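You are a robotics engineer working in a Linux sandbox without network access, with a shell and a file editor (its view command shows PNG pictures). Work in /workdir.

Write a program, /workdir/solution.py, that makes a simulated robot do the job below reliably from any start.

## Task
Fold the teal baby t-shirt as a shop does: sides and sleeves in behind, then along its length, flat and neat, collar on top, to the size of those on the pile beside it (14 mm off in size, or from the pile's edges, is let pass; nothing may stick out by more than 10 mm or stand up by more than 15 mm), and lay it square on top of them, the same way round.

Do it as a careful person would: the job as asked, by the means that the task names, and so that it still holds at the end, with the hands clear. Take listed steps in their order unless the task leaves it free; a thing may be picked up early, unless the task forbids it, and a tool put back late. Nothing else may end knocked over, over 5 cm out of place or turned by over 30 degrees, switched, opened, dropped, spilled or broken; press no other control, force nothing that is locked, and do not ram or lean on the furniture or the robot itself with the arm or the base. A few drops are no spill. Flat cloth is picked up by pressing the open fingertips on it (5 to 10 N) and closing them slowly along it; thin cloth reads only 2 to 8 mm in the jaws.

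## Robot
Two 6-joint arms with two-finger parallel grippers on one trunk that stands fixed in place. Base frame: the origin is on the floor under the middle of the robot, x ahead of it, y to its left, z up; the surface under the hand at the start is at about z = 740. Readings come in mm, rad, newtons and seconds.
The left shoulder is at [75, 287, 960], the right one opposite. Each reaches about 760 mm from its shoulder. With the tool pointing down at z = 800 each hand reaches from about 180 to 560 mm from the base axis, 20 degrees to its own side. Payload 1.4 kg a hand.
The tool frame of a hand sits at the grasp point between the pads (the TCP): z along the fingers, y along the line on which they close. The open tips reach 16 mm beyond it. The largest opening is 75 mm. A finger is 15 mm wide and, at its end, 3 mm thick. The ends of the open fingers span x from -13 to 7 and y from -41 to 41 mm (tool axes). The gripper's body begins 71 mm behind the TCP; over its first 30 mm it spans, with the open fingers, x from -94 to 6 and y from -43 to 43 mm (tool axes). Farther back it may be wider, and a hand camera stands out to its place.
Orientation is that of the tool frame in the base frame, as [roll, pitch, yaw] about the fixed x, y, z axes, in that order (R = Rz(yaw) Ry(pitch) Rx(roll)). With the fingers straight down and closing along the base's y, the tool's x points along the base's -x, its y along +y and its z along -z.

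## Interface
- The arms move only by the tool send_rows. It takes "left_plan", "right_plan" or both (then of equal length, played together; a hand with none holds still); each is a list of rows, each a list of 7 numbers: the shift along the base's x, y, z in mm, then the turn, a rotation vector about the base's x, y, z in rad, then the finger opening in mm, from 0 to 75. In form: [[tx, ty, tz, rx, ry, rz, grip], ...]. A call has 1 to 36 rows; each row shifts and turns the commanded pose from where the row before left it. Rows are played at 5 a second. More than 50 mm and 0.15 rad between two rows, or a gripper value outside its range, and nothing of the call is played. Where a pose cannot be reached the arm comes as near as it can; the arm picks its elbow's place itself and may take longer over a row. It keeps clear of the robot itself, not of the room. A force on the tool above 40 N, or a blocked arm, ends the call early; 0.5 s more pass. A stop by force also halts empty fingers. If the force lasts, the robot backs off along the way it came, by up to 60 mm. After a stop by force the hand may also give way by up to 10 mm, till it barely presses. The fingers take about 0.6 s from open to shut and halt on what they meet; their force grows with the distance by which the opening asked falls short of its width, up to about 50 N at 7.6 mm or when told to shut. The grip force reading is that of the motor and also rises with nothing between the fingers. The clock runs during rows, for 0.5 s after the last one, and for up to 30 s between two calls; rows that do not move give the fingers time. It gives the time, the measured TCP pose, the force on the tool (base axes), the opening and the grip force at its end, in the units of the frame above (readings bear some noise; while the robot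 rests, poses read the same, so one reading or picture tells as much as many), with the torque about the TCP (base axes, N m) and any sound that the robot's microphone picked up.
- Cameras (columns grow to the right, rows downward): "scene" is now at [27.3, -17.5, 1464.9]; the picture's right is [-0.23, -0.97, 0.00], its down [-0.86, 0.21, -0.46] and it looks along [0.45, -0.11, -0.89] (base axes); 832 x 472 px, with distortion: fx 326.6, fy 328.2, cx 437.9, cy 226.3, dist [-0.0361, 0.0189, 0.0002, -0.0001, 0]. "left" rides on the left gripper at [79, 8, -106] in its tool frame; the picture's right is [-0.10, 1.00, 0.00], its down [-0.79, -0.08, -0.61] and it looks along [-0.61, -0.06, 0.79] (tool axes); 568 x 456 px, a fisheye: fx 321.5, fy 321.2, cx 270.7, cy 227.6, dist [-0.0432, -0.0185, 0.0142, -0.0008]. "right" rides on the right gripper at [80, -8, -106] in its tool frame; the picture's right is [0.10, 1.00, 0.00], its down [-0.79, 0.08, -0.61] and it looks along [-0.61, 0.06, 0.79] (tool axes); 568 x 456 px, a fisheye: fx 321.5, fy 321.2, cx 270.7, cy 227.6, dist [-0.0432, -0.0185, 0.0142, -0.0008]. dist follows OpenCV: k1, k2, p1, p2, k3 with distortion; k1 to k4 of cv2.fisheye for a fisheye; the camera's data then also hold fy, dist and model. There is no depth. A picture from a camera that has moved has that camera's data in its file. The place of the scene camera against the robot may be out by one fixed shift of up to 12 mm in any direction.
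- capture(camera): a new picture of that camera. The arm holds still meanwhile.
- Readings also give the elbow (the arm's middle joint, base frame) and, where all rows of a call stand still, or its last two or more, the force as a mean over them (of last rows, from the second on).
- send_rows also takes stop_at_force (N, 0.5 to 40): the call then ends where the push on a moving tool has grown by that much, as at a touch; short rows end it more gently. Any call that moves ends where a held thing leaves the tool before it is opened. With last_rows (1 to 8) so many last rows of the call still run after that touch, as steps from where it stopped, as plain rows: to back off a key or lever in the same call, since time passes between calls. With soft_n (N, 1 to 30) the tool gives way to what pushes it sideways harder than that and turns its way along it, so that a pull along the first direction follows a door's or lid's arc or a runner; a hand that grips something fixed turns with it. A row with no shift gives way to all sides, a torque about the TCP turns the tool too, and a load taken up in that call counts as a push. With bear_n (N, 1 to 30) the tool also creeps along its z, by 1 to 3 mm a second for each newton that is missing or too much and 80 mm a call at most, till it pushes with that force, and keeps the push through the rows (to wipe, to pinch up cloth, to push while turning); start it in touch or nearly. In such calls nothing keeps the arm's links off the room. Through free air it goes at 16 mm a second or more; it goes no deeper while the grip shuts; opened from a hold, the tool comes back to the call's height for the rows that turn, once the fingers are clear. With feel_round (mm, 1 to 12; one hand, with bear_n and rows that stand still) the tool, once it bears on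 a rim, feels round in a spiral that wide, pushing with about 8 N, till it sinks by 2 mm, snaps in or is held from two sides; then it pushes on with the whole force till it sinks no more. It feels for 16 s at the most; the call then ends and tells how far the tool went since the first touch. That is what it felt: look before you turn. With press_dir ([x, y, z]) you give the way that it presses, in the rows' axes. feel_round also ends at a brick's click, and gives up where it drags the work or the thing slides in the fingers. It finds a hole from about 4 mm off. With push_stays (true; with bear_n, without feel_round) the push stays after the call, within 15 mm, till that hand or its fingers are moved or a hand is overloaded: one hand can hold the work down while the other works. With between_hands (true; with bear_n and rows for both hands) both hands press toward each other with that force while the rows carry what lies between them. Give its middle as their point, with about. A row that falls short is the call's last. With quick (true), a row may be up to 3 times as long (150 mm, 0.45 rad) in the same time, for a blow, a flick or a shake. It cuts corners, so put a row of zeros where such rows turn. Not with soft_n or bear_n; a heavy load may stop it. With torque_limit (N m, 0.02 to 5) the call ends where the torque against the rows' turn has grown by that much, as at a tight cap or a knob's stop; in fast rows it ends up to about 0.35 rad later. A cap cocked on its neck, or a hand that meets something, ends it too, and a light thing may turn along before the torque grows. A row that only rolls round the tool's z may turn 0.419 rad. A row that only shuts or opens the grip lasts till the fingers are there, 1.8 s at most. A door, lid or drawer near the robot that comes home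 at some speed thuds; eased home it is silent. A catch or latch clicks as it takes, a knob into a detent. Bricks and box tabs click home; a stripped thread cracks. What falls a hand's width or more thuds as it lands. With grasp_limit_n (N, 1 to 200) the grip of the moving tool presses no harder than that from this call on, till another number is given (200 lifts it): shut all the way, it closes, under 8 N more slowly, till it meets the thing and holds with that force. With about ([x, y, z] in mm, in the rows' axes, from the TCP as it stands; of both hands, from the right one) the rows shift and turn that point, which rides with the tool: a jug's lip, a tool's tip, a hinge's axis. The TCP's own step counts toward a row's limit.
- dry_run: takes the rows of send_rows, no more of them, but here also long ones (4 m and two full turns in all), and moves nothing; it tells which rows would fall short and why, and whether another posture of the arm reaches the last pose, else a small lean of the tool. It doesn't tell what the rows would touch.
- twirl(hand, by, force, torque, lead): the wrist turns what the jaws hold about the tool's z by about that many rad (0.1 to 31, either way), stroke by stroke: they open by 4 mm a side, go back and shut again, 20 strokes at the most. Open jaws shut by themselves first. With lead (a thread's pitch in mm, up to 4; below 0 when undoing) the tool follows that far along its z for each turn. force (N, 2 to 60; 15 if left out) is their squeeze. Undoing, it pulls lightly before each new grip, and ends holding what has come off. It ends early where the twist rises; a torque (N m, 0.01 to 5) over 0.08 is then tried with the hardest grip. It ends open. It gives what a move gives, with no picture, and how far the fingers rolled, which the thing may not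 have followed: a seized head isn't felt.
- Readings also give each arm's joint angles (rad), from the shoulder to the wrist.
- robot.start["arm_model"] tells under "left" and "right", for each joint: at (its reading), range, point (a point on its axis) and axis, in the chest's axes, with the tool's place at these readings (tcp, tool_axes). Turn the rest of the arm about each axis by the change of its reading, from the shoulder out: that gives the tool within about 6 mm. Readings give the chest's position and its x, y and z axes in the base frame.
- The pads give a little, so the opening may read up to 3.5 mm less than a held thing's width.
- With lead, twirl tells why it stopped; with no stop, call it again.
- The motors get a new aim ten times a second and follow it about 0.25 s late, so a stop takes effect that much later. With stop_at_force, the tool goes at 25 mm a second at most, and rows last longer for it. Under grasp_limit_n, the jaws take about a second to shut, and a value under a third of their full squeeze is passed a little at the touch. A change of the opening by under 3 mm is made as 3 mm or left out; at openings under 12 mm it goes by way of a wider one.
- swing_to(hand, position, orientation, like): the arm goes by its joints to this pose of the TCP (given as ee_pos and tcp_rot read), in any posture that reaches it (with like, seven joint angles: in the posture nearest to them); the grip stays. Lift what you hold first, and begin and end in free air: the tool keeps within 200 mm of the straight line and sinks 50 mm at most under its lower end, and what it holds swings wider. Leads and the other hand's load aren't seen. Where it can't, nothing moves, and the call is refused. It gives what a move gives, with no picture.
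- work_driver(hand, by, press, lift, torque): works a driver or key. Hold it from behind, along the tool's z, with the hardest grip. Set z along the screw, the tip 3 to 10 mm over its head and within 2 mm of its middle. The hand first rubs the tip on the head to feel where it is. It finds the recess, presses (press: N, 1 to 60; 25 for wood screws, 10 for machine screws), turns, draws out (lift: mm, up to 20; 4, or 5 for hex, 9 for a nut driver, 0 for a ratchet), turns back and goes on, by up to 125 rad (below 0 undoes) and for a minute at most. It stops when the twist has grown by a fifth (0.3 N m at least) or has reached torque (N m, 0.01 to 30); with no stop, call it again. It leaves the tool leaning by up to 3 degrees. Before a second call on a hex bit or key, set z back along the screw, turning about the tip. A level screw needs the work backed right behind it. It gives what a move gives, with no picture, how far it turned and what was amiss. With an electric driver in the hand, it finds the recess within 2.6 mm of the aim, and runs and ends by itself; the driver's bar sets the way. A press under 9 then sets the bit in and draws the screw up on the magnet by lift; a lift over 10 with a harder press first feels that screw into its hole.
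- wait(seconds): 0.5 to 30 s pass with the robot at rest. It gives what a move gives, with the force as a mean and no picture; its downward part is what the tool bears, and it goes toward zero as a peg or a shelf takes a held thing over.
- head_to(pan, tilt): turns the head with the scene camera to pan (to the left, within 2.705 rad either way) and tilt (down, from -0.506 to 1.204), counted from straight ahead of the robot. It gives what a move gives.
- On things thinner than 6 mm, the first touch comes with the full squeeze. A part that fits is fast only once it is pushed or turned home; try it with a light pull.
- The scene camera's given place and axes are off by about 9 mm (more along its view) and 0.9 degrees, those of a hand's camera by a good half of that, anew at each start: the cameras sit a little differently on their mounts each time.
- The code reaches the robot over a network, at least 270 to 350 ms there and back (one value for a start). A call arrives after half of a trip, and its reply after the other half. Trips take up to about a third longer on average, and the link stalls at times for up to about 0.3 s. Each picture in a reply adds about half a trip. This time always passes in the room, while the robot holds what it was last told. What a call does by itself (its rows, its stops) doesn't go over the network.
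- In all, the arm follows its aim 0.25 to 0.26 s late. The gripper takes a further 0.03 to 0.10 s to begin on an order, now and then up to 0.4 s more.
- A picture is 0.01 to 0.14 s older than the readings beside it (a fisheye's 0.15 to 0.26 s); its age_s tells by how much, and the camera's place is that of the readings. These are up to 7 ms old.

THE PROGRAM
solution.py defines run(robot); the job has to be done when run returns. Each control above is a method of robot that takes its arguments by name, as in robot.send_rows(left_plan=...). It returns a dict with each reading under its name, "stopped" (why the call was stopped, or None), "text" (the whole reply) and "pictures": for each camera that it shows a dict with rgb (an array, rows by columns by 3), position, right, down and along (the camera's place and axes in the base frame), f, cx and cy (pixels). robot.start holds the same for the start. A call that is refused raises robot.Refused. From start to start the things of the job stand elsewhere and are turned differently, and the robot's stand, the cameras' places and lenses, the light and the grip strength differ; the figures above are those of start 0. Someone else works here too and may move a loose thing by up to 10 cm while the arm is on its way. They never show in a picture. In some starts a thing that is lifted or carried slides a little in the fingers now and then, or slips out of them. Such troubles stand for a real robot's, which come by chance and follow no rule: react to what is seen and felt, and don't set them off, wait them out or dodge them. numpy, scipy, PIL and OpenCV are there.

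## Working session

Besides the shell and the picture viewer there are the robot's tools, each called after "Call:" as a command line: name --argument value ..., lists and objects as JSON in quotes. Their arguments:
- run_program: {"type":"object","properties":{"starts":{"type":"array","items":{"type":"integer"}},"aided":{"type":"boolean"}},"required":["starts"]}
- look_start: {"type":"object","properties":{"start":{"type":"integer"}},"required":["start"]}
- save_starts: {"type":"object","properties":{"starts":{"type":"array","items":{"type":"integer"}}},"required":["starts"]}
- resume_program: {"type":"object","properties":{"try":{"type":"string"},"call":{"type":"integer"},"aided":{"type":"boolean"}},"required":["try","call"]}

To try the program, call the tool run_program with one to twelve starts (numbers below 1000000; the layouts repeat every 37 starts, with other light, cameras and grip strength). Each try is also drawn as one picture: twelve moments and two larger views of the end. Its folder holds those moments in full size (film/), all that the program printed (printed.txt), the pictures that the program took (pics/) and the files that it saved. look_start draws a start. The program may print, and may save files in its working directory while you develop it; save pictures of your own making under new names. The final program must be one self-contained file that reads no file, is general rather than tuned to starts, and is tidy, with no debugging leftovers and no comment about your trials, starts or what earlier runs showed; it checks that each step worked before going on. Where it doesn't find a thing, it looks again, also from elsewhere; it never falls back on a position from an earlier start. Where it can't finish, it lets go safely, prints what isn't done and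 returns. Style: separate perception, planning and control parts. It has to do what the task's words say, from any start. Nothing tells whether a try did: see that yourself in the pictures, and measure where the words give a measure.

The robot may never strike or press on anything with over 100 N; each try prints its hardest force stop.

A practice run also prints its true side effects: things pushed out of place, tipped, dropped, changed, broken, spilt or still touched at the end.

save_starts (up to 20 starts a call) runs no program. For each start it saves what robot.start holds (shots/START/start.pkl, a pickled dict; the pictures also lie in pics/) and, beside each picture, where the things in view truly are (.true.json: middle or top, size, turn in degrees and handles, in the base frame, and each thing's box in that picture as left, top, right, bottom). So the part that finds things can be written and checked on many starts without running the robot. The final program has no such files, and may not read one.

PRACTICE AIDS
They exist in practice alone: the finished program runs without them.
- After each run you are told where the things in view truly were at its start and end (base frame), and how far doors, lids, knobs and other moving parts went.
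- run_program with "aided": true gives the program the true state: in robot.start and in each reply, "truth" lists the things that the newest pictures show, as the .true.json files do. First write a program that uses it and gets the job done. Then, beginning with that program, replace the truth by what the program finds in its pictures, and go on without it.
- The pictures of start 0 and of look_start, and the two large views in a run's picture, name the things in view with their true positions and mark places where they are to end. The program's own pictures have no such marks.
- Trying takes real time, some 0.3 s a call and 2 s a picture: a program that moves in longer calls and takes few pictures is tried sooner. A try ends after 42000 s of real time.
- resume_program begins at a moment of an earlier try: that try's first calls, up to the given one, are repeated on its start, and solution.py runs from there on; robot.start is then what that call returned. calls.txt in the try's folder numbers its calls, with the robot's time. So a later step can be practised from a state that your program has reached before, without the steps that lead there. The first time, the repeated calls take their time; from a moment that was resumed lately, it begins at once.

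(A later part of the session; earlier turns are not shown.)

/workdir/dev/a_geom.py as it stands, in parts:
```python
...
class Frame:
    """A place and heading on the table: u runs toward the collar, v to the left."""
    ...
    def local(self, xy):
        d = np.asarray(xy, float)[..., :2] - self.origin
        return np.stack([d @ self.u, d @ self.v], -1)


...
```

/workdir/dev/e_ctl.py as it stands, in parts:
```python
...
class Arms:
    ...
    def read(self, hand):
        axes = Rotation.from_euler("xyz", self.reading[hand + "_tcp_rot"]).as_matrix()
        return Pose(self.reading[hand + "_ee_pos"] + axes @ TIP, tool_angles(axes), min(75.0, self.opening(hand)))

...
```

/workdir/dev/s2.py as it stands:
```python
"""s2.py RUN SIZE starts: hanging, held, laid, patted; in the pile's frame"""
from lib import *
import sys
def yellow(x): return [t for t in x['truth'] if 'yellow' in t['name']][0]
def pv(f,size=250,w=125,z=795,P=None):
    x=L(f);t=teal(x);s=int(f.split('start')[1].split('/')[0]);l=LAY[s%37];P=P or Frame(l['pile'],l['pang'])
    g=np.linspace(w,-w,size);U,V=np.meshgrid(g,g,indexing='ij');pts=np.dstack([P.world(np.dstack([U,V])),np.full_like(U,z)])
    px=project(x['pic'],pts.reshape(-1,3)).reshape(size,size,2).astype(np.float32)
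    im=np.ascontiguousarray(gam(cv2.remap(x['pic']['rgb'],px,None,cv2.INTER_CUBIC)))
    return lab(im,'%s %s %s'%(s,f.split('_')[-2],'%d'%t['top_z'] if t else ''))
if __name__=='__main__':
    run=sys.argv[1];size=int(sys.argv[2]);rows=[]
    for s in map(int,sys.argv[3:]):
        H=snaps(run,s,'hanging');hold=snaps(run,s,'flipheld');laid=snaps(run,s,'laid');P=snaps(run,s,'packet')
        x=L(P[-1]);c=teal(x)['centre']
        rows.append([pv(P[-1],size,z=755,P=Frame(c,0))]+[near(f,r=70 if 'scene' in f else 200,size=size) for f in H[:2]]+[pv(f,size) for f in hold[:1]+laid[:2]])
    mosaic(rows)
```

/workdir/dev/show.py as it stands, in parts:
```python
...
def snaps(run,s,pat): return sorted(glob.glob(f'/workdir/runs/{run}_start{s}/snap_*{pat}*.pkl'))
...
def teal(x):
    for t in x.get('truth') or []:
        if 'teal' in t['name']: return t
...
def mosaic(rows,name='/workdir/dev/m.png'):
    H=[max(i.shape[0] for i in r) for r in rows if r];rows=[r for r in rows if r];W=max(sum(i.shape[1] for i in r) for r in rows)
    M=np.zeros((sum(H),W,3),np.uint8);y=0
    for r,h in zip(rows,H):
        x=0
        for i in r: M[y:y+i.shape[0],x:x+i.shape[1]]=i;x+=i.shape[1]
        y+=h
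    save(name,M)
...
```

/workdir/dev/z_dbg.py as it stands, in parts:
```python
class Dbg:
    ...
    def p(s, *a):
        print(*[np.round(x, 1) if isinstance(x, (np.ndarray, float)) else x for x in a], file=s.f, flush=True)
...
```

View /workdir/dev/m.png

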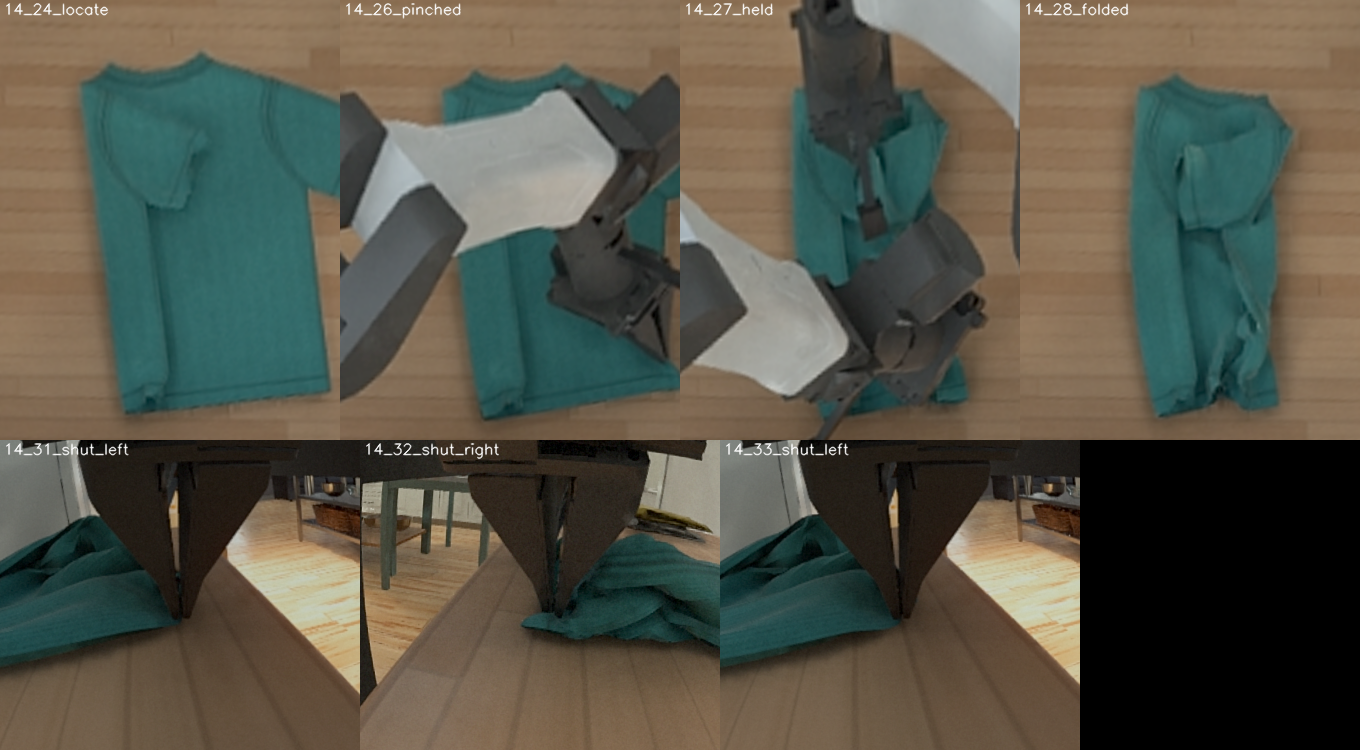

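```bash
cd /workdir/dev; cat > t9.py <<'E'
import re,glob,sys,numpy as np
for run in sys.argv[1:]:
  for d in sorted(glob.glob(f'/workdir/runs/{run}_start*'),key=lambda d:int(d.split('start')[1])):
    L=open(d+'/log.txt').read().split('\n');out=[]
    for i,l in enumerate(L):
        if l.startswith('follow pinched'):
            side=[x for x in L[i:i+8] if x.startswith('HELD')]
            if not side: continue
            side=side[0].split()[1];hh='r' if side=='left' else 'l'
            f=lambda s:[float(x) for x in re.findall(r'-?\d+\.?\d*',s)]
            c=[x for x in L[i+1:i+3] if x.startswith(' t')][0];seg=c.split('|'+hh)[1].split('|')[0];v=f(seg)
            pin=[x for x in L[i-4:i] if x.startswith('PINCH '+('right' if hh=='r' else 'left'))][-1];p=f(pin)
            fh=f([x for x in L[i:i+8] if x.startswith('follow held')][0]);fo=f([x for x in L[i:i+14] if x.startswith('FOLDED')][0])
            out.append('%s op%2d y%3d l%3d drag%4d,%3d z%2d(%3d) held%3d,%3d,%2d cr%s'%(side[0],p[5],p[2],p[3],*f(l)[:2],v[2]-740,v[5],*fh[:3],np.round(fo[:2]).astype(int)))
    if side: print(run,'%2s'%d.split('start')[1],' | '.join(out))
E
python3 t9.py 030 031 032
```

```text
Traceback (most recent call last):
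  File "/workdir/dev/t9.py", line 13, in <module>
    fh=f([x for x in L[i:i+8] if x.startswith('follow held')][0]);fo=f([x for x in L[i:i+14] if x.startswith('FOLDED')][0])
                                                                       ~~~~~~~~~~~~~~~~~~~~~~~~~~~~~~~~~~~~~~~~~~~~~~~~^^^
IndexError: list index out of range
```

```bash
cd /workdir/dev; sed -i 's/L\[i:i+14\]/L[i:i+30]/' t9.py; python3 t9.py 030 031 032 | sed -E 's/ +/ /g'
```

```text
030 0 l op30 y 20 l -1 drag -5, 7 z24( 9) held 0, 0, 0 cr[79 82] | r op36 y-36 l 9 drag -6, -6 z16( 1) held 0, 0, 0 cr[77 78]
030 5 l op35 y 31 l 39 drag -4, 18 z 5( -9) held 0, -1, 0 cr[77 78] | r op33 y-33 l 25 drag -3,-21 z14( 0) held 0, 4, 0 cr[80 77]
030 8 l op39 y 50 l 12 drag -6, 0 z15( 0) held -1, 1, 0 cr[76 79] | r op39 y-46 l 8 drag -4,-16 z16( 1) held 0, 0, 0 cr[78 76]
030 9 l op29 y 25 l 0 drag -4, 2 z13( -1) held -1, 0, 0 cr[75 80] | r op39 y-48 l 20 drag -1,-23 z13( -1) held 0, -5, 1 cr[81 80]
030 11 l op28 y-19 l 3 drag -4, 7 z15( 0) held -2, -3, 1 cr[75 79] | r op39 y-53 l 5 drag -4,-13 z13( -2) held 0, -2, 0 cr[81 81]
030 14 l op31 y 32 l -1 drag -4, 6 z17( 1) held 0, 0, 0 cr[75 80] | r op38 y-34 l 21 drag -1,-17 z11( -3) held 0, 2, 0 cr[84 74]
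030 16 l op38 y 45 l 20 drag -5, 8 z15( 0) held -1, -3, 0 cr[79 81] | r op35 y 39 l 29 drag 0, -9 z15( 0) held 0, -2, 0 cr[76 82]
030 24 l op39 y 41 l 33 drag -7, 13 z10( -5) held -1, -2, 0 cr[78 80] | r op28 y-16 l 11 drag -4, -7 z16( 1) held 0, 2, 0 cr[78 80]
030 26 l op37 y 41 l 10 drag -5, 8 z15( 0) held 0, -1, 0 cr[77 82] | r op39 y-51 l 5 drag -5,-10 z14( 0) held -3, 6,-1 cr[75 71]
030 30 l op30 y 18 l 38 drag -1, 16 z 9( -5) held 0, 0, 0 cr[79 82] | r op32 y-20 l 16 drag -2,-13 z15( 0) held 0, 1, 0 cr[76 79]
030 33 l op38 y 43 l 23 drag -4, 11 z18( 2) held -1, -2, 0 cr[79 80] | r op39 y-47 l 23 drag -12,-15 z10( -4) held 2, -1, 0 cr[77 73]
030 35 l op39 y 50 l -6 drag -5, 3 z13( -1) held 0, 0, 0 cr[79 75] | r op39 y-55 l 8 drag -5, -6 z13( -1) held 0, 0, 0 cr[79 78]
031 0 r op36 y-36 l 9 drag -6, -3 z15( 0) held 2, -1, 0 cr[72 80]
031 2 l op39 y 47 l -5 drag -5, -2 z14( -1) held 1, 4, 0 cr[73 76] | r op39 y-60 l 12 drag -4, -3 z13( -1) held -3, 9,-2 cr[81 73]
031 5 l op34 y 29 l 40 drag -1, 21 z 7( -8) held -1, -2, 0 cr[51 77] | r op30 y-21 l 19 drag -3,-10 z16( 1) held 0, -1, 0 cr[80 78]
031 9 l op29 y 25 l 0 drag -4, 3 z16( 1) held 0, 0, 0 cr[77 75] | r op39 y-45 l 18 drag 0,-21 z14( 0) held 0, -4, 0 cr[73 83]
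031 11 l op38 y 36 l 6 drag -4, 3 z14( -1) held -1, 0, 0 cr[73 78] | r op39 y-65 l 29 drag -6,-27 z13( -2) held 0, 5,-1 cr[92 76]
031 14 l op31 y 33 l -2 drag -4, 7 z16( 0) held 0, 0, 0 cr[73 76] | r op38 y-34 l 21 drag -7,-13 z14( -1) held 4, 10,-2 cr[73 80]
031 16 l op38 y 45 l 20 drag -5, 11 z12( -2) held -2, -4, 1 cr[75 77] | r op39 y-38 l 22 drag -4,-17 z16( 1) held 0, 0, 0 cr[76 80]
031 24 l op36 y 31 l 36 drag -6, 16 z10( -5) held 0, -2, 0 cr[78 77] | r op31 y-14 l 9 drag -4,-14 z17( 1) held 0, 0, 0 cr[73 77]
031 27 l op39 y 60 l 14 drag -4, 0 z18( 2) held 0, 0, 0 cr[74 76] | r op39 y-46 l 16 drag -10,-22 z13( -2) held 0, 0, 0 cr[70 82]
031 30 l op34 y 28 l 28 drag -2, 14 z10( -4) held -3, -5, 1 cr[78 78] | r op30 y-26 l 17 drag -2,-10 z16( 1) held 0, 3, 0 cr[75 78]
031 33 l op34 y 33 l 14 drag -4, 7 z17( 1) held 0, 0, 0 cr[73 76] | r op39 y-52 l 40 drag -5,-17 z 5(-10) held 0, -1, 0 cr[80 72]
031 35 l op39 y 54 l -2 drag -5, 5 z14( -1) held 0, 0, 0 cr[77 68] | r op39 y-54 l 7 drag -4, -4 z14( 0) held 0, 0, 0 cr[75 80]
032 0 l op30 y 20 l -3 drag -4, 6 z14( 0) held 0, 0, 0 cr[76 78] | r op35 y-36 l 9 drag -4, -7 z15( 0) held 0, 1, 0 cr[78 78]
032 2 l op37 y 41 l -1 drag -5, 5 z14( 0) held 0, 0, 0 cr[79 79] | r op37 y 41 l -7 drag -3, -6 z14( -1) held 0, 7,-2 cr[63 71]
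032 5 l op33 y 27 l 40 drag -2, 17 z 6( -9) held -1, -3, 1 cr[79 81] | r op33 y-22 l 17 drag -3,-16 z17( 1) held 0, 0, 0 cr[71 74]
032 8 l op39 y 50 l 11 drag -8, 0 z13( -1) held -1, 2, 0 cr[74 77] | r op39 y-58 l 22 drag -3,-18 z18( 2) held 0, 2, 0 cr[81 79]
032 9 l op29 y 23 l -1 drag -6, 4 z14( -1) held 0, 0, 0 cr[79 76] | r op39 y-46 l 18 drag 0,-18 z14( 0) held 1, -3, 0 cr[79 79]
032 11 l op39 y 56 l 24 drag -5, 9 z16( 1) held -4, -6, 1 cr[72 77] | r op39 y-56 l 3 drag -8,-16 z13( -1) held 0, 0, 0 cr[81 68]
032 14 l op32 y 35 l -3 drag -3, 4 z15( 0) held 0, 1, 0 cr[76 78] | r op43 y 53 l-26 drag -9,-13 z 8( -7) held 7, 21,-5 cr[60 75]
032 16 l op38 y 45 l 20 drag -4, 6 z14( 0) held -1, -1, 0 cr[79 75] | r op38 y-38 l 17 drag -2, -9 z17( 2) held 0, 0, 0 cr[76 81]
032 24 l op38 y 38 l 33 drag -5, 10 z 8( -7) held -1, -3, 0 cr[78 76] | r op36 y-30 l 16 drag -4,-10 z18( 2) held 0, 0, 0 cr[77 77]
032 27 l op39 y 62 l 15 drag -5, -2 z18( 2) held 0, 2, 0 cr[75 76] | r op39 y-52 l 20 drag -5, -6 z14( 0) held -3, 10,-3 cr[85 79]
032 30 l op37 y 33 l 40 drag -4, 17 z 7( -8) held -4, -3, 1 cr[72 78] | r op29 y-20 l 14 drag -3,-10 z15( 0) held 2, 2, 0 cr[78 80]
032 35 l op36 y 34 l 0 drag -4, 4 z15( 0) held 0, 1, 0 cr[78 73] | r op39 y-56 l 8 drag -5, -2 z13( -1) held 0, 0, 0 cr[78 78]
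```

```bash
cd /workdir/dev; python3 - <<'E'
from s4 import *
rows=[];ims=[]
for run in ('030','031','032'):
  for d in sorted(glob.glob(f'/workdir/runs/{run}_start*'),key=lambda d:int(d.split('start')[1])):
    s=int(d.split('start')[1]);P=snaps(run,s,'packet')
    if not P: continue
    t=teal(L(P[0]));c=np.array(t['centre'][:2]);n=np.array(t['neck'][:2]);F=Frame(c,np.arctan2(*(n-c)[::-1]))
    C=F.local(np.array(t['corners'])[:,:2]);H=F.local(np.array(t['own_corners'])[:2,:2])
    near=C[C[:,0]<0];near=near[np.argsort(near[:,1])];far=C[C[:,0]>0];far=far[np.argsort(far[:,1])]
    print(run,'%2d'%s,'neck',F.local(n)[0].round(),'hem',H.round().ravel(),'near',near.round().ravel(),'far',far.round().ravel())
    if run!='030': ims.append(pv(P[0],190,105,755,F))
mosaic([ims[i:i+8] for i in range(0,len(ims),8)])
E
```

```text
030  0 neck 89.0 hem [ 84. -36.  81.  42.] near [-70. -78. -78.  75.] far [ 83. -80.  75.  85.]
030  5 neck 86.0 hem [ 89. -29.  88.  47.] near [-72. -80. -79.  75.] far [ 89. -67.  73.  82.]
030  8 neck 86.0 hem [ 79. -25.  93.  42.] near [-67. -81. -65.  72.] far [ 83. -71.  79.  79.]
030  9 neck 88.0 hem [ 87. -36.  78.  36.] near [-68. -81. -77.  81.] far [ 80. -79.  81.  80.]
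030 11 neck 86.0 hem [ 80. -29.  92.  36.] near [-73. -78. -63.  83.] far [ 77. -79.  85.  75.]
030 14 neck 88.0 hem [ 87. -44.  86.  41.] near [-73. -82. -65.  81.] far [ 84. -74.  81.  79.]
030 16 neck 87.0 hem [ 75. -33.  92.  36.] near [-77. -78. -71.  76.] far [ 75. -79.  83.  80.]
030 24 neck 89.0 hem [ 84. -35.  89.  54.] near [-75. -74. -74.  80.] far [ 81. -80.  81.  79.]
030 26 neck 88.0 hem [ 92. -14.  77.  49.] near [-61. -85. -83.  68.] far [ 90. -69.  69.  87.]
030 30 neck 79.0 hem [ 99. -14.  83.  37.] near [-61. -79. -80.  73.] far [ 75. -79.  75.  75.]
030 33 neck 85.0 hem [ 89. -19.  87.  35.] near [-66. -80. -76.  74.] far [ 95. -61.  70.  83.]
030 35 neck 86.0 hem [ 86. -45.  87.  25.] near [-78. -67. -67.  77.] far [ 81. -77.  85.  69.]
031  0 neck 88.0 hem [ 78. -24.  91.  41.] near [-77. -70. -68.  82.] far [ 79. -80.  85.  71.]
031  2 neck 92.0 hem [ 94. -31.  78.  38.] near [-68. -79. -79.  66.] far [ 90. -69.  81.  77.]
031  5 neck 85.0 hem [ 86. -26.  81.  45.] near [-72. -73. -72.  71.] far [ 75. -77.  77.  78.]
031  9 neck 88.0 hem [ 74. -18.  85.  27.] near [-73. -78. -65.  83.] far [ 79. -80.  86.  71.]
031 11 neck 87.0 hem [ 81. -55.  89.  36.] near [-72. -80. -76.  75.] far [ 86. -80.  84.  74.]
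031 14 neck 89.0 hem [ 80. -29.  81.  22.] near [-72. -73. -73.  78.] far [ 80. -78.  80.  79.]
031 16 neck 83.0 hem [ 90. -33.  84.  27.] near [-74. -72. -75.  73.] far [ 90. -69.  85.  70.]
031 24 neck 88.0 hem [ 83. -23.  82.  47.] near [-69. -74. -72.  74.] far [ 81. -79.  83.  71.]
031 27 neck 85.0 hem [ 88. -18.  78.  41.] near [-72. -70. -68.  80.] far [ 76. -79.  79.  78.]
031 30 neck 81.0 hem [ 98. -17.  85.  44.] near [-67. -79. -76.  72.] far [ 76. -79.  77.  74.]
031 33 neck 87.0 hem [ 94. -26.  72.  30.] near [-69. -78. -79.  67.] far [ 93. -58.  77.  78.]
031 35 neck 85.0 hem [ 85. -41.  91.  19.] near [-82. -63. -66.  81.] far [ 80. -87.  99.  55.]
032  0 neck 86.0 hem [ 84. -35.  90.  32.] near [-74. -72. -66.  80.] far [ 85. -79.  78.  79.]
032  2 neck 89.0 hem [ 78. -11.  79.  21.] near [-72. -76. -75.  79.] far [ 79. -70.  81.  79.]
032  5 neck 86.0 hem [ 83. -16.  87.  51.] near [-68. -81. -80.  73.] far [ 81. -76.  84.  76.]
032  8 neck 91.0 hem [ 81. -22.  76.  36.] near [-70. -83. -75.  78.] far [ 84. -79.  83.  76.]
032  9 neck 89.0 hem [ 84. -32.  85.  39.] near [-69. -81. -68.  81.] far [ 85. -72.  82.  78.]
032 11 neck 90.0 hem [ 90. -28.  85.  37.] near [-67. -77. -79.  69.] far [ 90. -69.  84.  71.]
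032 16 neck 85.0 hem [ 84. -39.  85.  28.] near [-80. -68. -70.  77.] far [ 81. -74.  85.  71.]
032 24 neck 85.0 hem [ 83. -39.  98.  40.] near [-80. -70. -69.  76.] far [ 82. -83.  95.  59.]
032 27 neck 87.0 hem [ 86. -44.  89.  45.] near [-69. -81. -72.  83.] far [ 90. -75.  79.  79.]
032 30 neck 81.0 hem [101. -19.  84.  46.] near [-62. -77. -77.  72.] far [102. -56.  71.  81.]
032 35 neck 86.0 hem [ 91. -36.  86.  32.] near [-66. -78. -67.  76.] far [ 93. -71.  90.  70.]
```

View /workdir/dev/m.png

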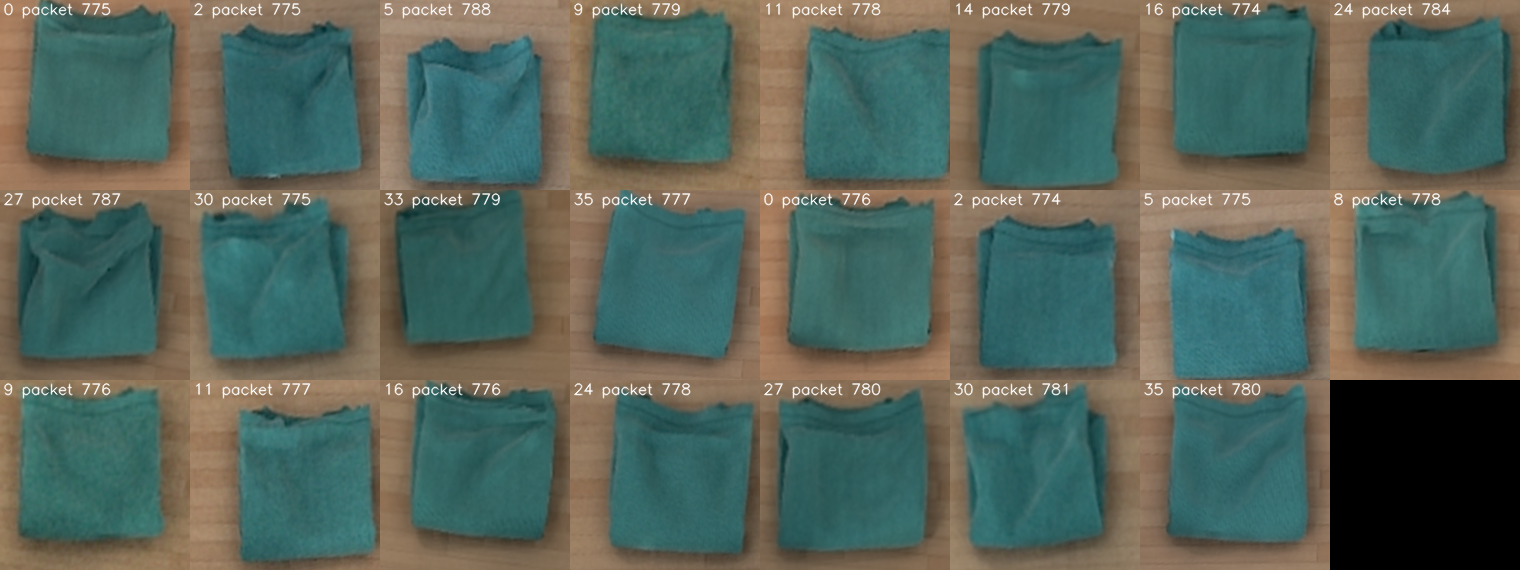

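```bash
cd /workdir/dev; python3 - <<'E'
from s4 import *
import re
f=lambda s:[float(x) for x in re.findall(r'-?\d+\.?\d*',s)]
ims=[]
for run in ('032',):
  for d in sorted(glob.glob(f'/workdir/runs/{run}_start*'),key=lambda d:int(d.split('start')[1])):
    s=int(d.split('start')[1]);P=snaps(run,s,'packet')
    if not P: continue
    T=[teal(L(g)) for g in (snaps(run,s,'locate')[-1],snaps(run,s,'drawn')[-1],snaps(run,s,'hemheld')[-1],P[0])]
    lg=open(d+'/log.txt').read().split('\n');i=[k for k,l in enumerate(lg) if l.startswith('follow drawn')][0]
    n0=np.array(T[0]['neck'][:2]);c0=np.array(T[0]['centre'][:2]);F=Frame(n0,np.arctan2(*(n0-c0)[::-1]))
    def sh(t):
        C=F.local(np.array(t['corners'])[:,:2]);C=C[np.argsort(C[:,0])[-2:]];return C[np.argsort(C[:,1])].round().ravel()
    call=[l for l in lg[i+1:i+4] if l.startswith(' t')][0]
    errs=[f(seg)[3:6] for seg in call.split('|')[1:]]
    print('%2d'%s,lg[i][13:],'neck',*[F.local(t['neck'][:2]).round() for t in T[1:]],'hem held',(F.local(np.array(T[2]['own_corners'])[:2,:2])-F.local(T[2]['neck'][:2])).round().ravel(),'after',(F.local(np.array(T[3]['own_corners'])[:2,:2])-F.local(T[3]['neck'][:2])).round().ravel(),'err',np.round(errs).ravel())
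    ims.append(pv(snaps(run,s,'hemheld')[-1],250,130,755,Frame(T[2]['centre'][:2],F.angle)))
mosaic([ims[i:i+6] for i in range(0,len(ims),6)])
E
```

```text
 0 [-75.6  -3.4] 1.0 100 neck [-75.   1.] [-75.   1.] [-75.   1.] hem held [-13. -34. -18.  36.] after [ -2. -35.   4.  32.] err [ 1. -3.  3. -0.  2.  1.]
 2 [-37.5 -13.5] 2.8 100 neck [-37.   2.] [-38.   4.] [-39.   3.] hem held [-18. -11. -24.  23.] after [-11. -11. -11.  21.] err [-0. -3.  4. -2. -1.  4.]
 5 [-157.1    0.2] -1.4 100 neck [-157.  -12.] [-158.  -11.] [-158.  -11.] hem held [-22. -24. -20.  55.] after [ -4. -16.   2.  51.] err [ 1. -1.  4. -3.  0. -1.]
 8 [-46.7   3.7] -0.6 100 neck [-46.   1.] [-46.  -0.] [-47.   0.] hem held [-26. -19. -20.  32.] after [-11. -22. -14.  37.] err [ 2.  0.  4. -1.  5.  7.]
 9 [-58.3  -1.9] 0.1 100 neck [-57.  -2.] [-57.  -2.] [-57.  -2.] hem held [-25. -29. -24.  37.] after [ -5. -32.  -4.  39.] err [-0. -2.  1. -2.  1.  4.]
11 [-38.3   1.6] 0.1 100 neck [-38.   2.] [-38.   2.] [-38.   2.] hem held [-28. -34. -17.  34.] after [ -1. -28.  -4.  37.] err [ 1. -8.  9.  0. -1.  3.]
16 [-85.7   4. ] -1.5 100 neck [-86.  -2.] [-86.  -2.] [-86.  -2.] hem held [-22. -36. -13.  38.] after [ -0. -39.  -1.  28.] err [ 1. -2.  4.  0.  2.  4.]
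24 [-99.6   5.3] -2.0 100 neck [-99.  -5.] [-99.  -5.] [-99.  -5.] hem held [-22. -40. -26.  46.] after [ -2. -39.  13.  40.] err [ 0. -2.  5.  0. -1.  2.]
27 [-41.3 -14.1] 2.3 100 neck [-41.  -1.] [-41.  -1.] [-41.  -1.] hem held [-12. -43. -24.  39.] after [  1. -44.  -1.  45.] err [ 1. -1.  3. -1. -1.  3.]
30 [-133.9    1.4] 0.5 100 neck [-134.    2.] [-134.    2.] [-134.    2.] hem held [-25. -27. -24.  50.] after [ 20. -19.   4.  46.] err [1. 2. 3. 3. 8. 9.]
35 [-46.9  -8.3] 1.6 100 neck [-46.   3.] [-46.   3.] [-47.   2.] hem held [-18. -37. -22.  32.] after [  7. -36.  -1.  32.] err [-1. -3.  3. -1.  2.  5.]
```

View /workdir/dev/m.png

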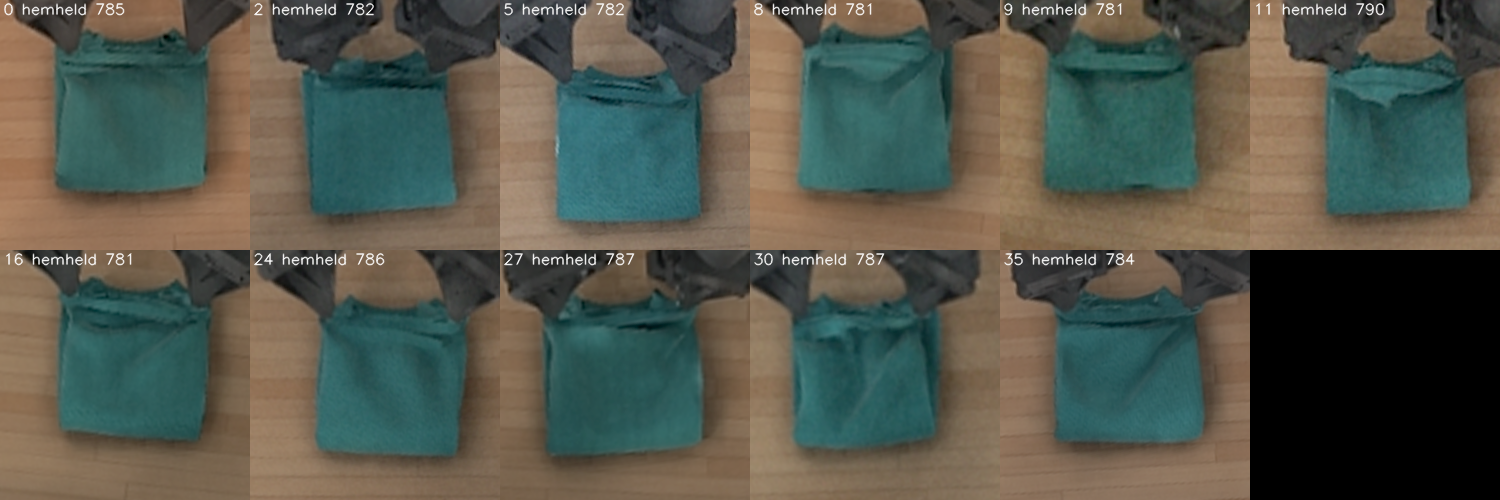

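```bash
cd /workdir/dev; for n in 0 9 24 16 8 2; do echo == $n; tac ../runs/032_start$n/log.txt | awk '/^ROLL/{print;exit} {print}' | tac | awk '/^LAID/{exit} {print}' | grep -v "TRUE\|unmoved" | sed -E 's/ +/ /g' | cut -c1-120; done; grep -E "^ t" ../runs/032_start0/log.txt | awk '{print $1,$2,$3,$4}' | tr '\n' ';' | sed 's/|[lr]//g' | cut -c1-1800
```

```text
== 0
ROLL 23 [-1. 15. 33.] [ -4. 15. -30.] [ 7. 10. -48.]
 SPARE 0 lReach 13/14 slid
 t190.5 w2627 n15 |l tip [453 49 784] err [ 0.7 -0.3 2.4] r[-0 0 0] F [ 3 -3 0] op 50.8 
 t192.9 w2635 n5 |l tip [452 49 768] err [-0.9 0.2 2.3] r[-0 1 0] F [ 2 -3 0] op 50.8 
 t196.4 w2644 n20 stop |l tip [452 51 757] err [-0.3 2.2 19 ] r[0 0 0] F [ 4 -6 1] op 50.8 touch
touch left True 1.0
 t200.0 w2717 n15 bear |l tip [457 69 744] err [1.5 2.3 1.6] r[ 2 -1 -1] F [ 3 -7 8] op 7.7 
PINCH left 0 7.7 yaw -8 lean 15 tilt 33 open 51.0 z 3.7
 t206.0 w2942 n24 |l tip [490 370 792] err [-0.7 -0.9 -1.5] r[-0 0 0] F [-6 -4 2] op 6.8 
SHORT 9.1
 t208.9 w3089 n5 |l tip [493 378 791] err [ 0.6 -1.8 -1.7] r[-1 -0 0] F [-7 -5 2] op 6.8 
 t213.1 w3164 n17 |l tip [266 417 960] err [ 0.9 -3 -5.3] r[-0 -1 0] F [ 0 -1 -2] op 40.3 
== 9
ROLL 22 [-3. 38. 33.] [ 0. 36. -30.] [ 0. 36. -58.]
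 SPARE -15 lReach 12/13 slid
 t304.0 w4205 n14 |l tip [531 125 783] err [-4.9 0.8 -0 ] r[ 0 0 -0] F [2 0 1] op 50.9 
 t306.4 w4221 n5 |l tip [531 126 765] err [-4.8 1.9 -2.2] r[ 0 1 -0] F [ 2 0 -1] op 50.9 
 t310.3 w4267 n20 stop |l tip [533 126 756] err [-2.4 1.2 17.2] r[ 1 -0 -0] F [ 0 -2 2] op 50.9 touch
touch left True -0.8
 t314.0 w4347 n15 bear |l tip [533 145 745] err [5.1 5 1.3] r[ 2 -1 -0] F [ 6 -6 6] op 7.6 
PINCH left 0 7.6 yaw 26 lean 38 tilt 33 open 51.0 z 4.8
 t319.8 w4522 n23 |l tip [376 404 789] err [ 0.8 0.5 -4.5] r[-1 0 -1] F [-1 -0 5] op 7.2 
SHORT 2.0
 t325.4 w4607 n18 |l tip [267 419 959] err [ 1.8 -0.7 -5.7] r[-1 -0 -0] F [-4 0 -2] op 40.3 
== 24
ROLL 22 [ 2. 23. 33.] [ -3. 23. -31.] [ 4. 23. -52.]
 t202.6 w2939 n12 |l tip [473 214 785] err [ 0.4 -1.8 2.2] r[-0 0 0] F [-1 -0 2] op 51.2 
 t205.1 w2948 n5 |l tip [472 215 769] err [-0.4 -1.3 2.2] r[-0 0 -0] F [-2 1 2] op 51.2 
 t208.5 w2957 n20 stop |l tip [473 216 761] err [ 0.4 0.1 22.3] r[ 1 -0 -0] F [-1 -2 2] op 51.2 touch
touch left True 4.3
 t212.2 w3041 n15 bear |l tip [473 236 745] err [3.1 2.8 1.9] r[ 1 -0 -0] F [ 2 -4 9] op 6.7 
PINCH left 0 6.7 yaw 8 lean 23 tilt 33 open 51.0 z 4.5
 t218.2 w3294 n23 |l tip [442 531 793] err [-0.5 -0.7 -0.2] r[-1 0 -0] F [-0 -0 4] op 6.1 
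SHORT 0.3
 t223.9 w3458 n17 |l tip [266 419 962] err [ 1.1 -0.9 -3.2] r[-1 -0 0] F [ 0 1 -0] op 39.7 
== 16
ROLL 22 [-1. 37. 33.] [ 0. 42. -29.] [ 5. 47. -45.]
 t189.3 w2555 n14 |l tip [391 213 787] err [-0.5 -1.1 3.6] r[-0 0 0] F [-0 0 2] op 50.7 
 t191.7 w2562 n5 |l tip [391 213 770] err [-1 -1.2 2.7] r[-0 0 0] F [-1 1 3] op 50.7 
 t194.9 w2571 n20 stop |l tip [391 214 759] err [-0.6 -0.1 19.6] r[ 1 -0 -0] F [-2 -3 4] op 50.5 touch
touch left True 1.6
 t198.6 w2644 n15 bear |l tip [405 228 747] err [ 7.3 -1.6 3.5] r[-1 -2 1] F [-2 -1 8] op 6.4 
PINCH left 0 6.4 yaw -21 lean 37 tilt 33 open 51.0 z 7.0
 t204.4 w2849 n23 |l tip [505 518 794] err [0.7 0.3 1.3] r[-0 0 -0] F [-4 -5 2] op 6.2 
SHORT -0.3
 t210.6 w2967 n21 |l tip [267 419 964] err [ 1.6 -0.7 -1 ] r[-1 -0 0] F [ 1 1 -2] op 40.0 
== 8
ROLL 22 [ 2. 19. 33.] [ 0. 19. -30.] [ 0. 20. -56.]
 t204.9 w2892 n12 |l tip [365 151 788] err [-0.5 1.3 6.2] r[0 0 1] F [-2 1 3] op 50.7 
 t207.2 w2900 n5 |l tip [364 151 770] err [-1.1 0.9 3.8] r[0 0 0] F [-2 0 1] op 50.7 
 t211.0 w2978 n20 stop |l tip [366 151 756] err [ 0.2 1 17.7] r[1 0 0] F [ 1 -3 2] op 50.5 touch
touch left True -0.3
 t214.7 w3101 n15 bear |l tip [365 174 745] err [1.1 6.7 2.9] r[ 2 0 -1] F [ 3 -6 8] op 6.5 
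PINCH left 0 6.5 yaw 4 lean 19 tilt 33 open 51.0 z 5.3
 t220.3 w3383 n23 |l tip [348 473 793] err [-1 0.3 -0.2] r[-0 1 -0] F [-2 -4 2] op 4.8 
SHORT 5.8
 t223.1 w3523 n5 |l tip [349 479 793] err [ 0.3 0.1 -0.2] r[-0 0 -0] F [-2 -3 2] op 4.8 
 t227.4 w3608 n18 |l tip [265 420 964] err [ 0 -0.2 -1.4] r[-1 -0 0] F [-1 0 -2] op 40.3 
== 2
ROLL 20 [-2. 24. 20.] [ 0. 23. -35.] [ 0. 23. -58.]
 SPARE -11 lReach 13/14 slid
 t209.1 w2873 n15 |l tip [482 40 773] err [ 0.1 -1.9 -2.5] r[-0 0 -0] F [-4 3 0] op 39.4 
 t211.6 w2889 n5 |l tip [480 41 758] err [-1.7 -1.4 -1.9] r[-0 1 -0] F [ 5 -5 -1] op 39.4 
 t214.9 w2960 n20 stop |l tip [481 40 747] err [-1.2 -2.2 15.2] r[-0 0 -0] F [-0 1 2] op 39.4 touch
touch left True -2.8
 t218.2 w3079 n13 bear |l tip [481 57 745] err [4.4 0.3 2.6] r[ 1 -1 -0] F [ 4 -7 11] op 6.7 
PINCH left 0 6.7 yaw 20 lean 24 tilt 20 open 41.0 z 5.4
 t223.7 w3344 n21 |l tip [359 343 793] err [ 1.3 -0.9 0.1] r[-0 -0 0] F [-1 -0 5] op 6.1 
SHORT 11.4
 t227.0 w3560 n6 |l tip [354 354 794] err [ 1.6 -0.5 0.8] r[-1 -0 1] F [-0 -3 4] op 6.1 
 t231.3 w3650 n17 |l tip [266 420 962] err [ 1.3 0 -3.5] r[ 0 -0 0] F [-4 -1 -3] op 40.0 
t4.4 w12 n11 ;t9.6 w28 n16 ;t13.2 w39 n12 ;t15.9 w48 n8 ;t21.0 w64 n20 ;t24.5 w75 n11 ;t27.0 w83 n7 ;t30.8 w96 n12 ;t35.9 w110 n19 ;t38.8 w117 n11 ;t42.4 w127 n12 ;t45.4 w137 n9 ;t50.6 w151 n20 ;t54.0 w162 n11 ;t56.5 w170 n7 ;t59.5 w179 n9 ;t63.1 w190 n12 ;t71.9 w220 n14 ;t74.3 w228 n5 ;t77.8 w303 n20 stop;t81.6 w461 n20 stop;t84.6 w596 n12 bear;t89.8 w798 n16 ;t92.2 w882 n4 ;t94.9 w962 n24 ;t96.3 w967 n4 ;t97.8 w971 n4 ;t102.6 w983 n17 ;t108.8 w1003 n19 ;t111.1 w1011 n5 ;t115.9 w1076 n20 stop;t119.7 w1190 n20 stop;t122.8 w1287 n12 bear;t127.9 w1463 n17 ;t130.4 w1554 n5 ;t136.2 w1628 n22 ;t143.0 w1649 n23 ;t145.4 w1672 n5 ;t148.8 w1761 n20 stop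;t151.4 w1833 n20 stop;t154.5 w1926 n12 bear;t157.4 w2026 n7 ;t161.9 w2175 n14 ;t169.3 w2307 n28 ;t176.2 w2349 n19 ;t181.2 w2562 n22 bear;t182.4 w2604 n3 ;t185.5 w2613 n12 ;t190.5 w2627 n15 ;t192.9 w2635 n5 ;t196.4 w2644 n20 stop;t200.0 w2717 n15 bear;t206.0 w2942 n24 ;t208.9 w3089 n5 ;t213.1 w3164 n17 ;t217.2 w3189 n13 ;t219.7 w3315 n9 bear;t220.9 w3376 n3 ;t223.1 w3402 n7 ;t225.5 w3522 n9 bear;t226.8 w3583 n3 ;t228.8 w3610 n7 ;t231.2 w3732 n9 bear;t232.4 w3795 n3 ;t234.5 w3821 n7 ;t236.9 w3940 n9 bear;t238.2 w4001 n3 ;t240.4 w4006 n8 ;t244.6 w4017 n13 ;t248.1 w4038 n12 ;t250.8 w4155 n10 bear;t252.0 w4207 n3 ;t254.7 w4220 n10 ;t256.8 w4228 n4 ;t258.3 w4232 n4 ;t261.6 w4239 n13 ;
```

```bash
cd /workdir/dev; mkdir -p old8; cp ?_*.py old8/; cat ed.py; sed -n '1,/^def arm_chain/p' a_geom.py | sed -n '1,125p'; cat t8.py; grep -n "flip\|roll\|held" fake.py | head -30
```

```text
def sub(f,a,b,n=1):
    s=open(f).read();assert s.count(a)>=1,(f,a);open(f,'w').write(s.replace(a,b) if n==0 else s.replace(a,b,n))
def cut(f,a,b,new):
    s=open(f).read();i=s.index(a);j=s.index(b,i) if b else len(s);open(f,'w').write(s[:i]+new+s[j:])
"""Folds a baby t-shirt as a shop does and lays it on the pile beside it.

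The shirt lies face down with its collar away from the robot. The hands first look at it to learn where they really
are. They fold in one side, then the other, and bring the hem over to the collar. Two fingertips turn this packet round;
both hands turn it face up, take it by its sides and lay it on the pile, and one pats it flat.
Lengths are in mm, angles in rad.
"""
import time  # DEV
from collections import namedtuple
from copy import copy

import cv2
import numpy as np
from scipy.ndimage import gaussian_filter1d, map_coordinates, minimum_filter1d
from scipy.optimize import least_squares
from scipy.spatial.transform import Rotation

# ---------------------------------------------------------------------------------------------------- geometry

HANDS = ("left", "right")
SIDE = {"left": 1.0, "right": -1.0}
UP = np.array([0.0, 0.0, 1.0])
TABLE_Z = 740.0
PILE_TOP = 40.0
TIP = np.array([2.0, 0.0, 16.0])
DEG = np.pi / 180
FINGERS_DOWN = np.diag([-1.0, 1.0, -1.0])


class Trouble(Exception):
    """The job cannot go on."""


class Again(Trouble):
    """A step did not work, but may be begun anew."""


def other(hand):
    return "right" if hand == "left" else "left"


def unit(v):
    return np.asarray(v, float) / np.maximum(np.linalg.norm(v, axis=-1, keepdims=True), 1e-9)


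def dot(a, b):
    return (a * b).sum(-1, keepdims=True)


def level(xy):
    return np.array([xy[0], xy[1], 0.0])


def heading(angle):
    return np.array([np.cos(angle), np.sin(angle)])


def wrapped(angle):
    return (angle + np.pi) % (2 * np.pi) - np.pi


def closing_line(angles):
    return heading(angles[0] + np.pi / 2)


def at_height(xy, height):
    return np.array([xy[0], xy[1], TABLE_Z + height])


def tool_axes(angles):
    """angles: yaw, lean, tilt. Fingers down, leant forward about the closing line, tilted left, then turned."""
    turns = np.asarray(angles, float)[..., [1, 2, 0]] * [-1, 1, 1]
    return Rotation.from_euler("yxz", turns).as_matrix() @ FINGERS_DOWN


def tool_angles(axes):
    return Rotation.from_matrix(axes @ FINGERS_DOWN).as_euler("yxz")[[2, 0, 1]] * [1, -1, 1]


def turn_between(a, b):
    return Rotation.from_matrix(b @ a.T).as_rotvec()


class Frame:
    """A place and heading on the table: u runs toward the collar, v to the left."""

    def __init__(self, origin, angle):
        self.origin, self.angle = np.array(origin[:2], float), float(angle)
        self.u, self.v = heading(angle), heading(angle + np.pi / 2)

    def turned(self, uv):
        uv = np.asarray(uv, float)
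        return uv[..., :1] * self.u + uv[..., 1:2] * self.v

    def world(self, uv):
        return self.origin + self.turned(uv)

    def local(self, xy):
        d = np.asarray(xy, float)[..., :2] - self.origin
        return np.stack([d @ self.u, d @ self.v], -1)


class Pose:
    """The point between the fingertips, the tool's angles and the opening."""

    def __init__(self, tip, angles, grip):
        self.tip, self.angles, self.grip = np.array(tip, float), np.array(angles, float), float(grip)
        self.axes = tool_axes(self.angles)

    @property
    def tcp(self):
        return self.tip - self.axes @ TIP

    def moved(self, shift=(0, 0, 0), grip=None):
        return Pose(self.tip + shift, self.angles, self.grip if grip is None else grip)

    def corrected(self, centre, shift, turn):
        """The tip goes round the centre and is then shifted; the hand keeps its angles."""
        return Pose([*Frame(centre + shift, turn).world(self.tip[:2] - centre), self.tip[2]], self.angles, self.grip)

    def toward(self, goal, share):
        return Pose(*(a + share * (b - a) for a, b in
                      ((self.tip, goal.tip), (self.angles, goal.angles), (self.grip, goal.grip))))


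"""roll planning on all layouts"""
from lib import *
import sys,time
exec(open('d_plan.py').read())
SCOOP_TILT=float(sys.argv[1])
names=[h[0]+n for h in HANDS for n in('Reach','Furn','Table','Body','Fold')]+['AA','AA','HH']
def sp(room,path):
    a=room.spare_along({'left':path,'right':[PARK['right']]*len(path)});r,j=np.unravel_index(a.argmin(),a.shape);return '%d %s %d/%d'%(round(a.min()),names[r],j,len(path))
for i,l in sorted(LAY.items()):
    cal=Calibration(np.random.default_rng(i).normal(size=36)*.8);room=Room(l['pivot'][0]+337,l['pivot'][1]+75,cal.errors)
    P=Frame(l['pile'],l['pang']);F=Frame(l['hem'],l['ang']);c=F.world([(452-l['hem'][0]),0]);K0=Frame(c,l['ang']);K=beside(P)
    sl=plan_moves(room,{'left':sliding_track(K0,K)},13,40,PARK)['left']
    path=plan_moves(room,{'left':rolling_track(K,np.array([-9,-50.]),P)},26,45,PARK,24)['left']
    rel=lambda p:np.round((p.angles-[P.angle,0,0])/DEG).astype(int)
    print(i,'slide',sp(room,sl),rel(sl[-1])[:2],'roll',sp(room,path),rel(path[0]),rel(path[len(path)//2]),rel(path[-1]))
```

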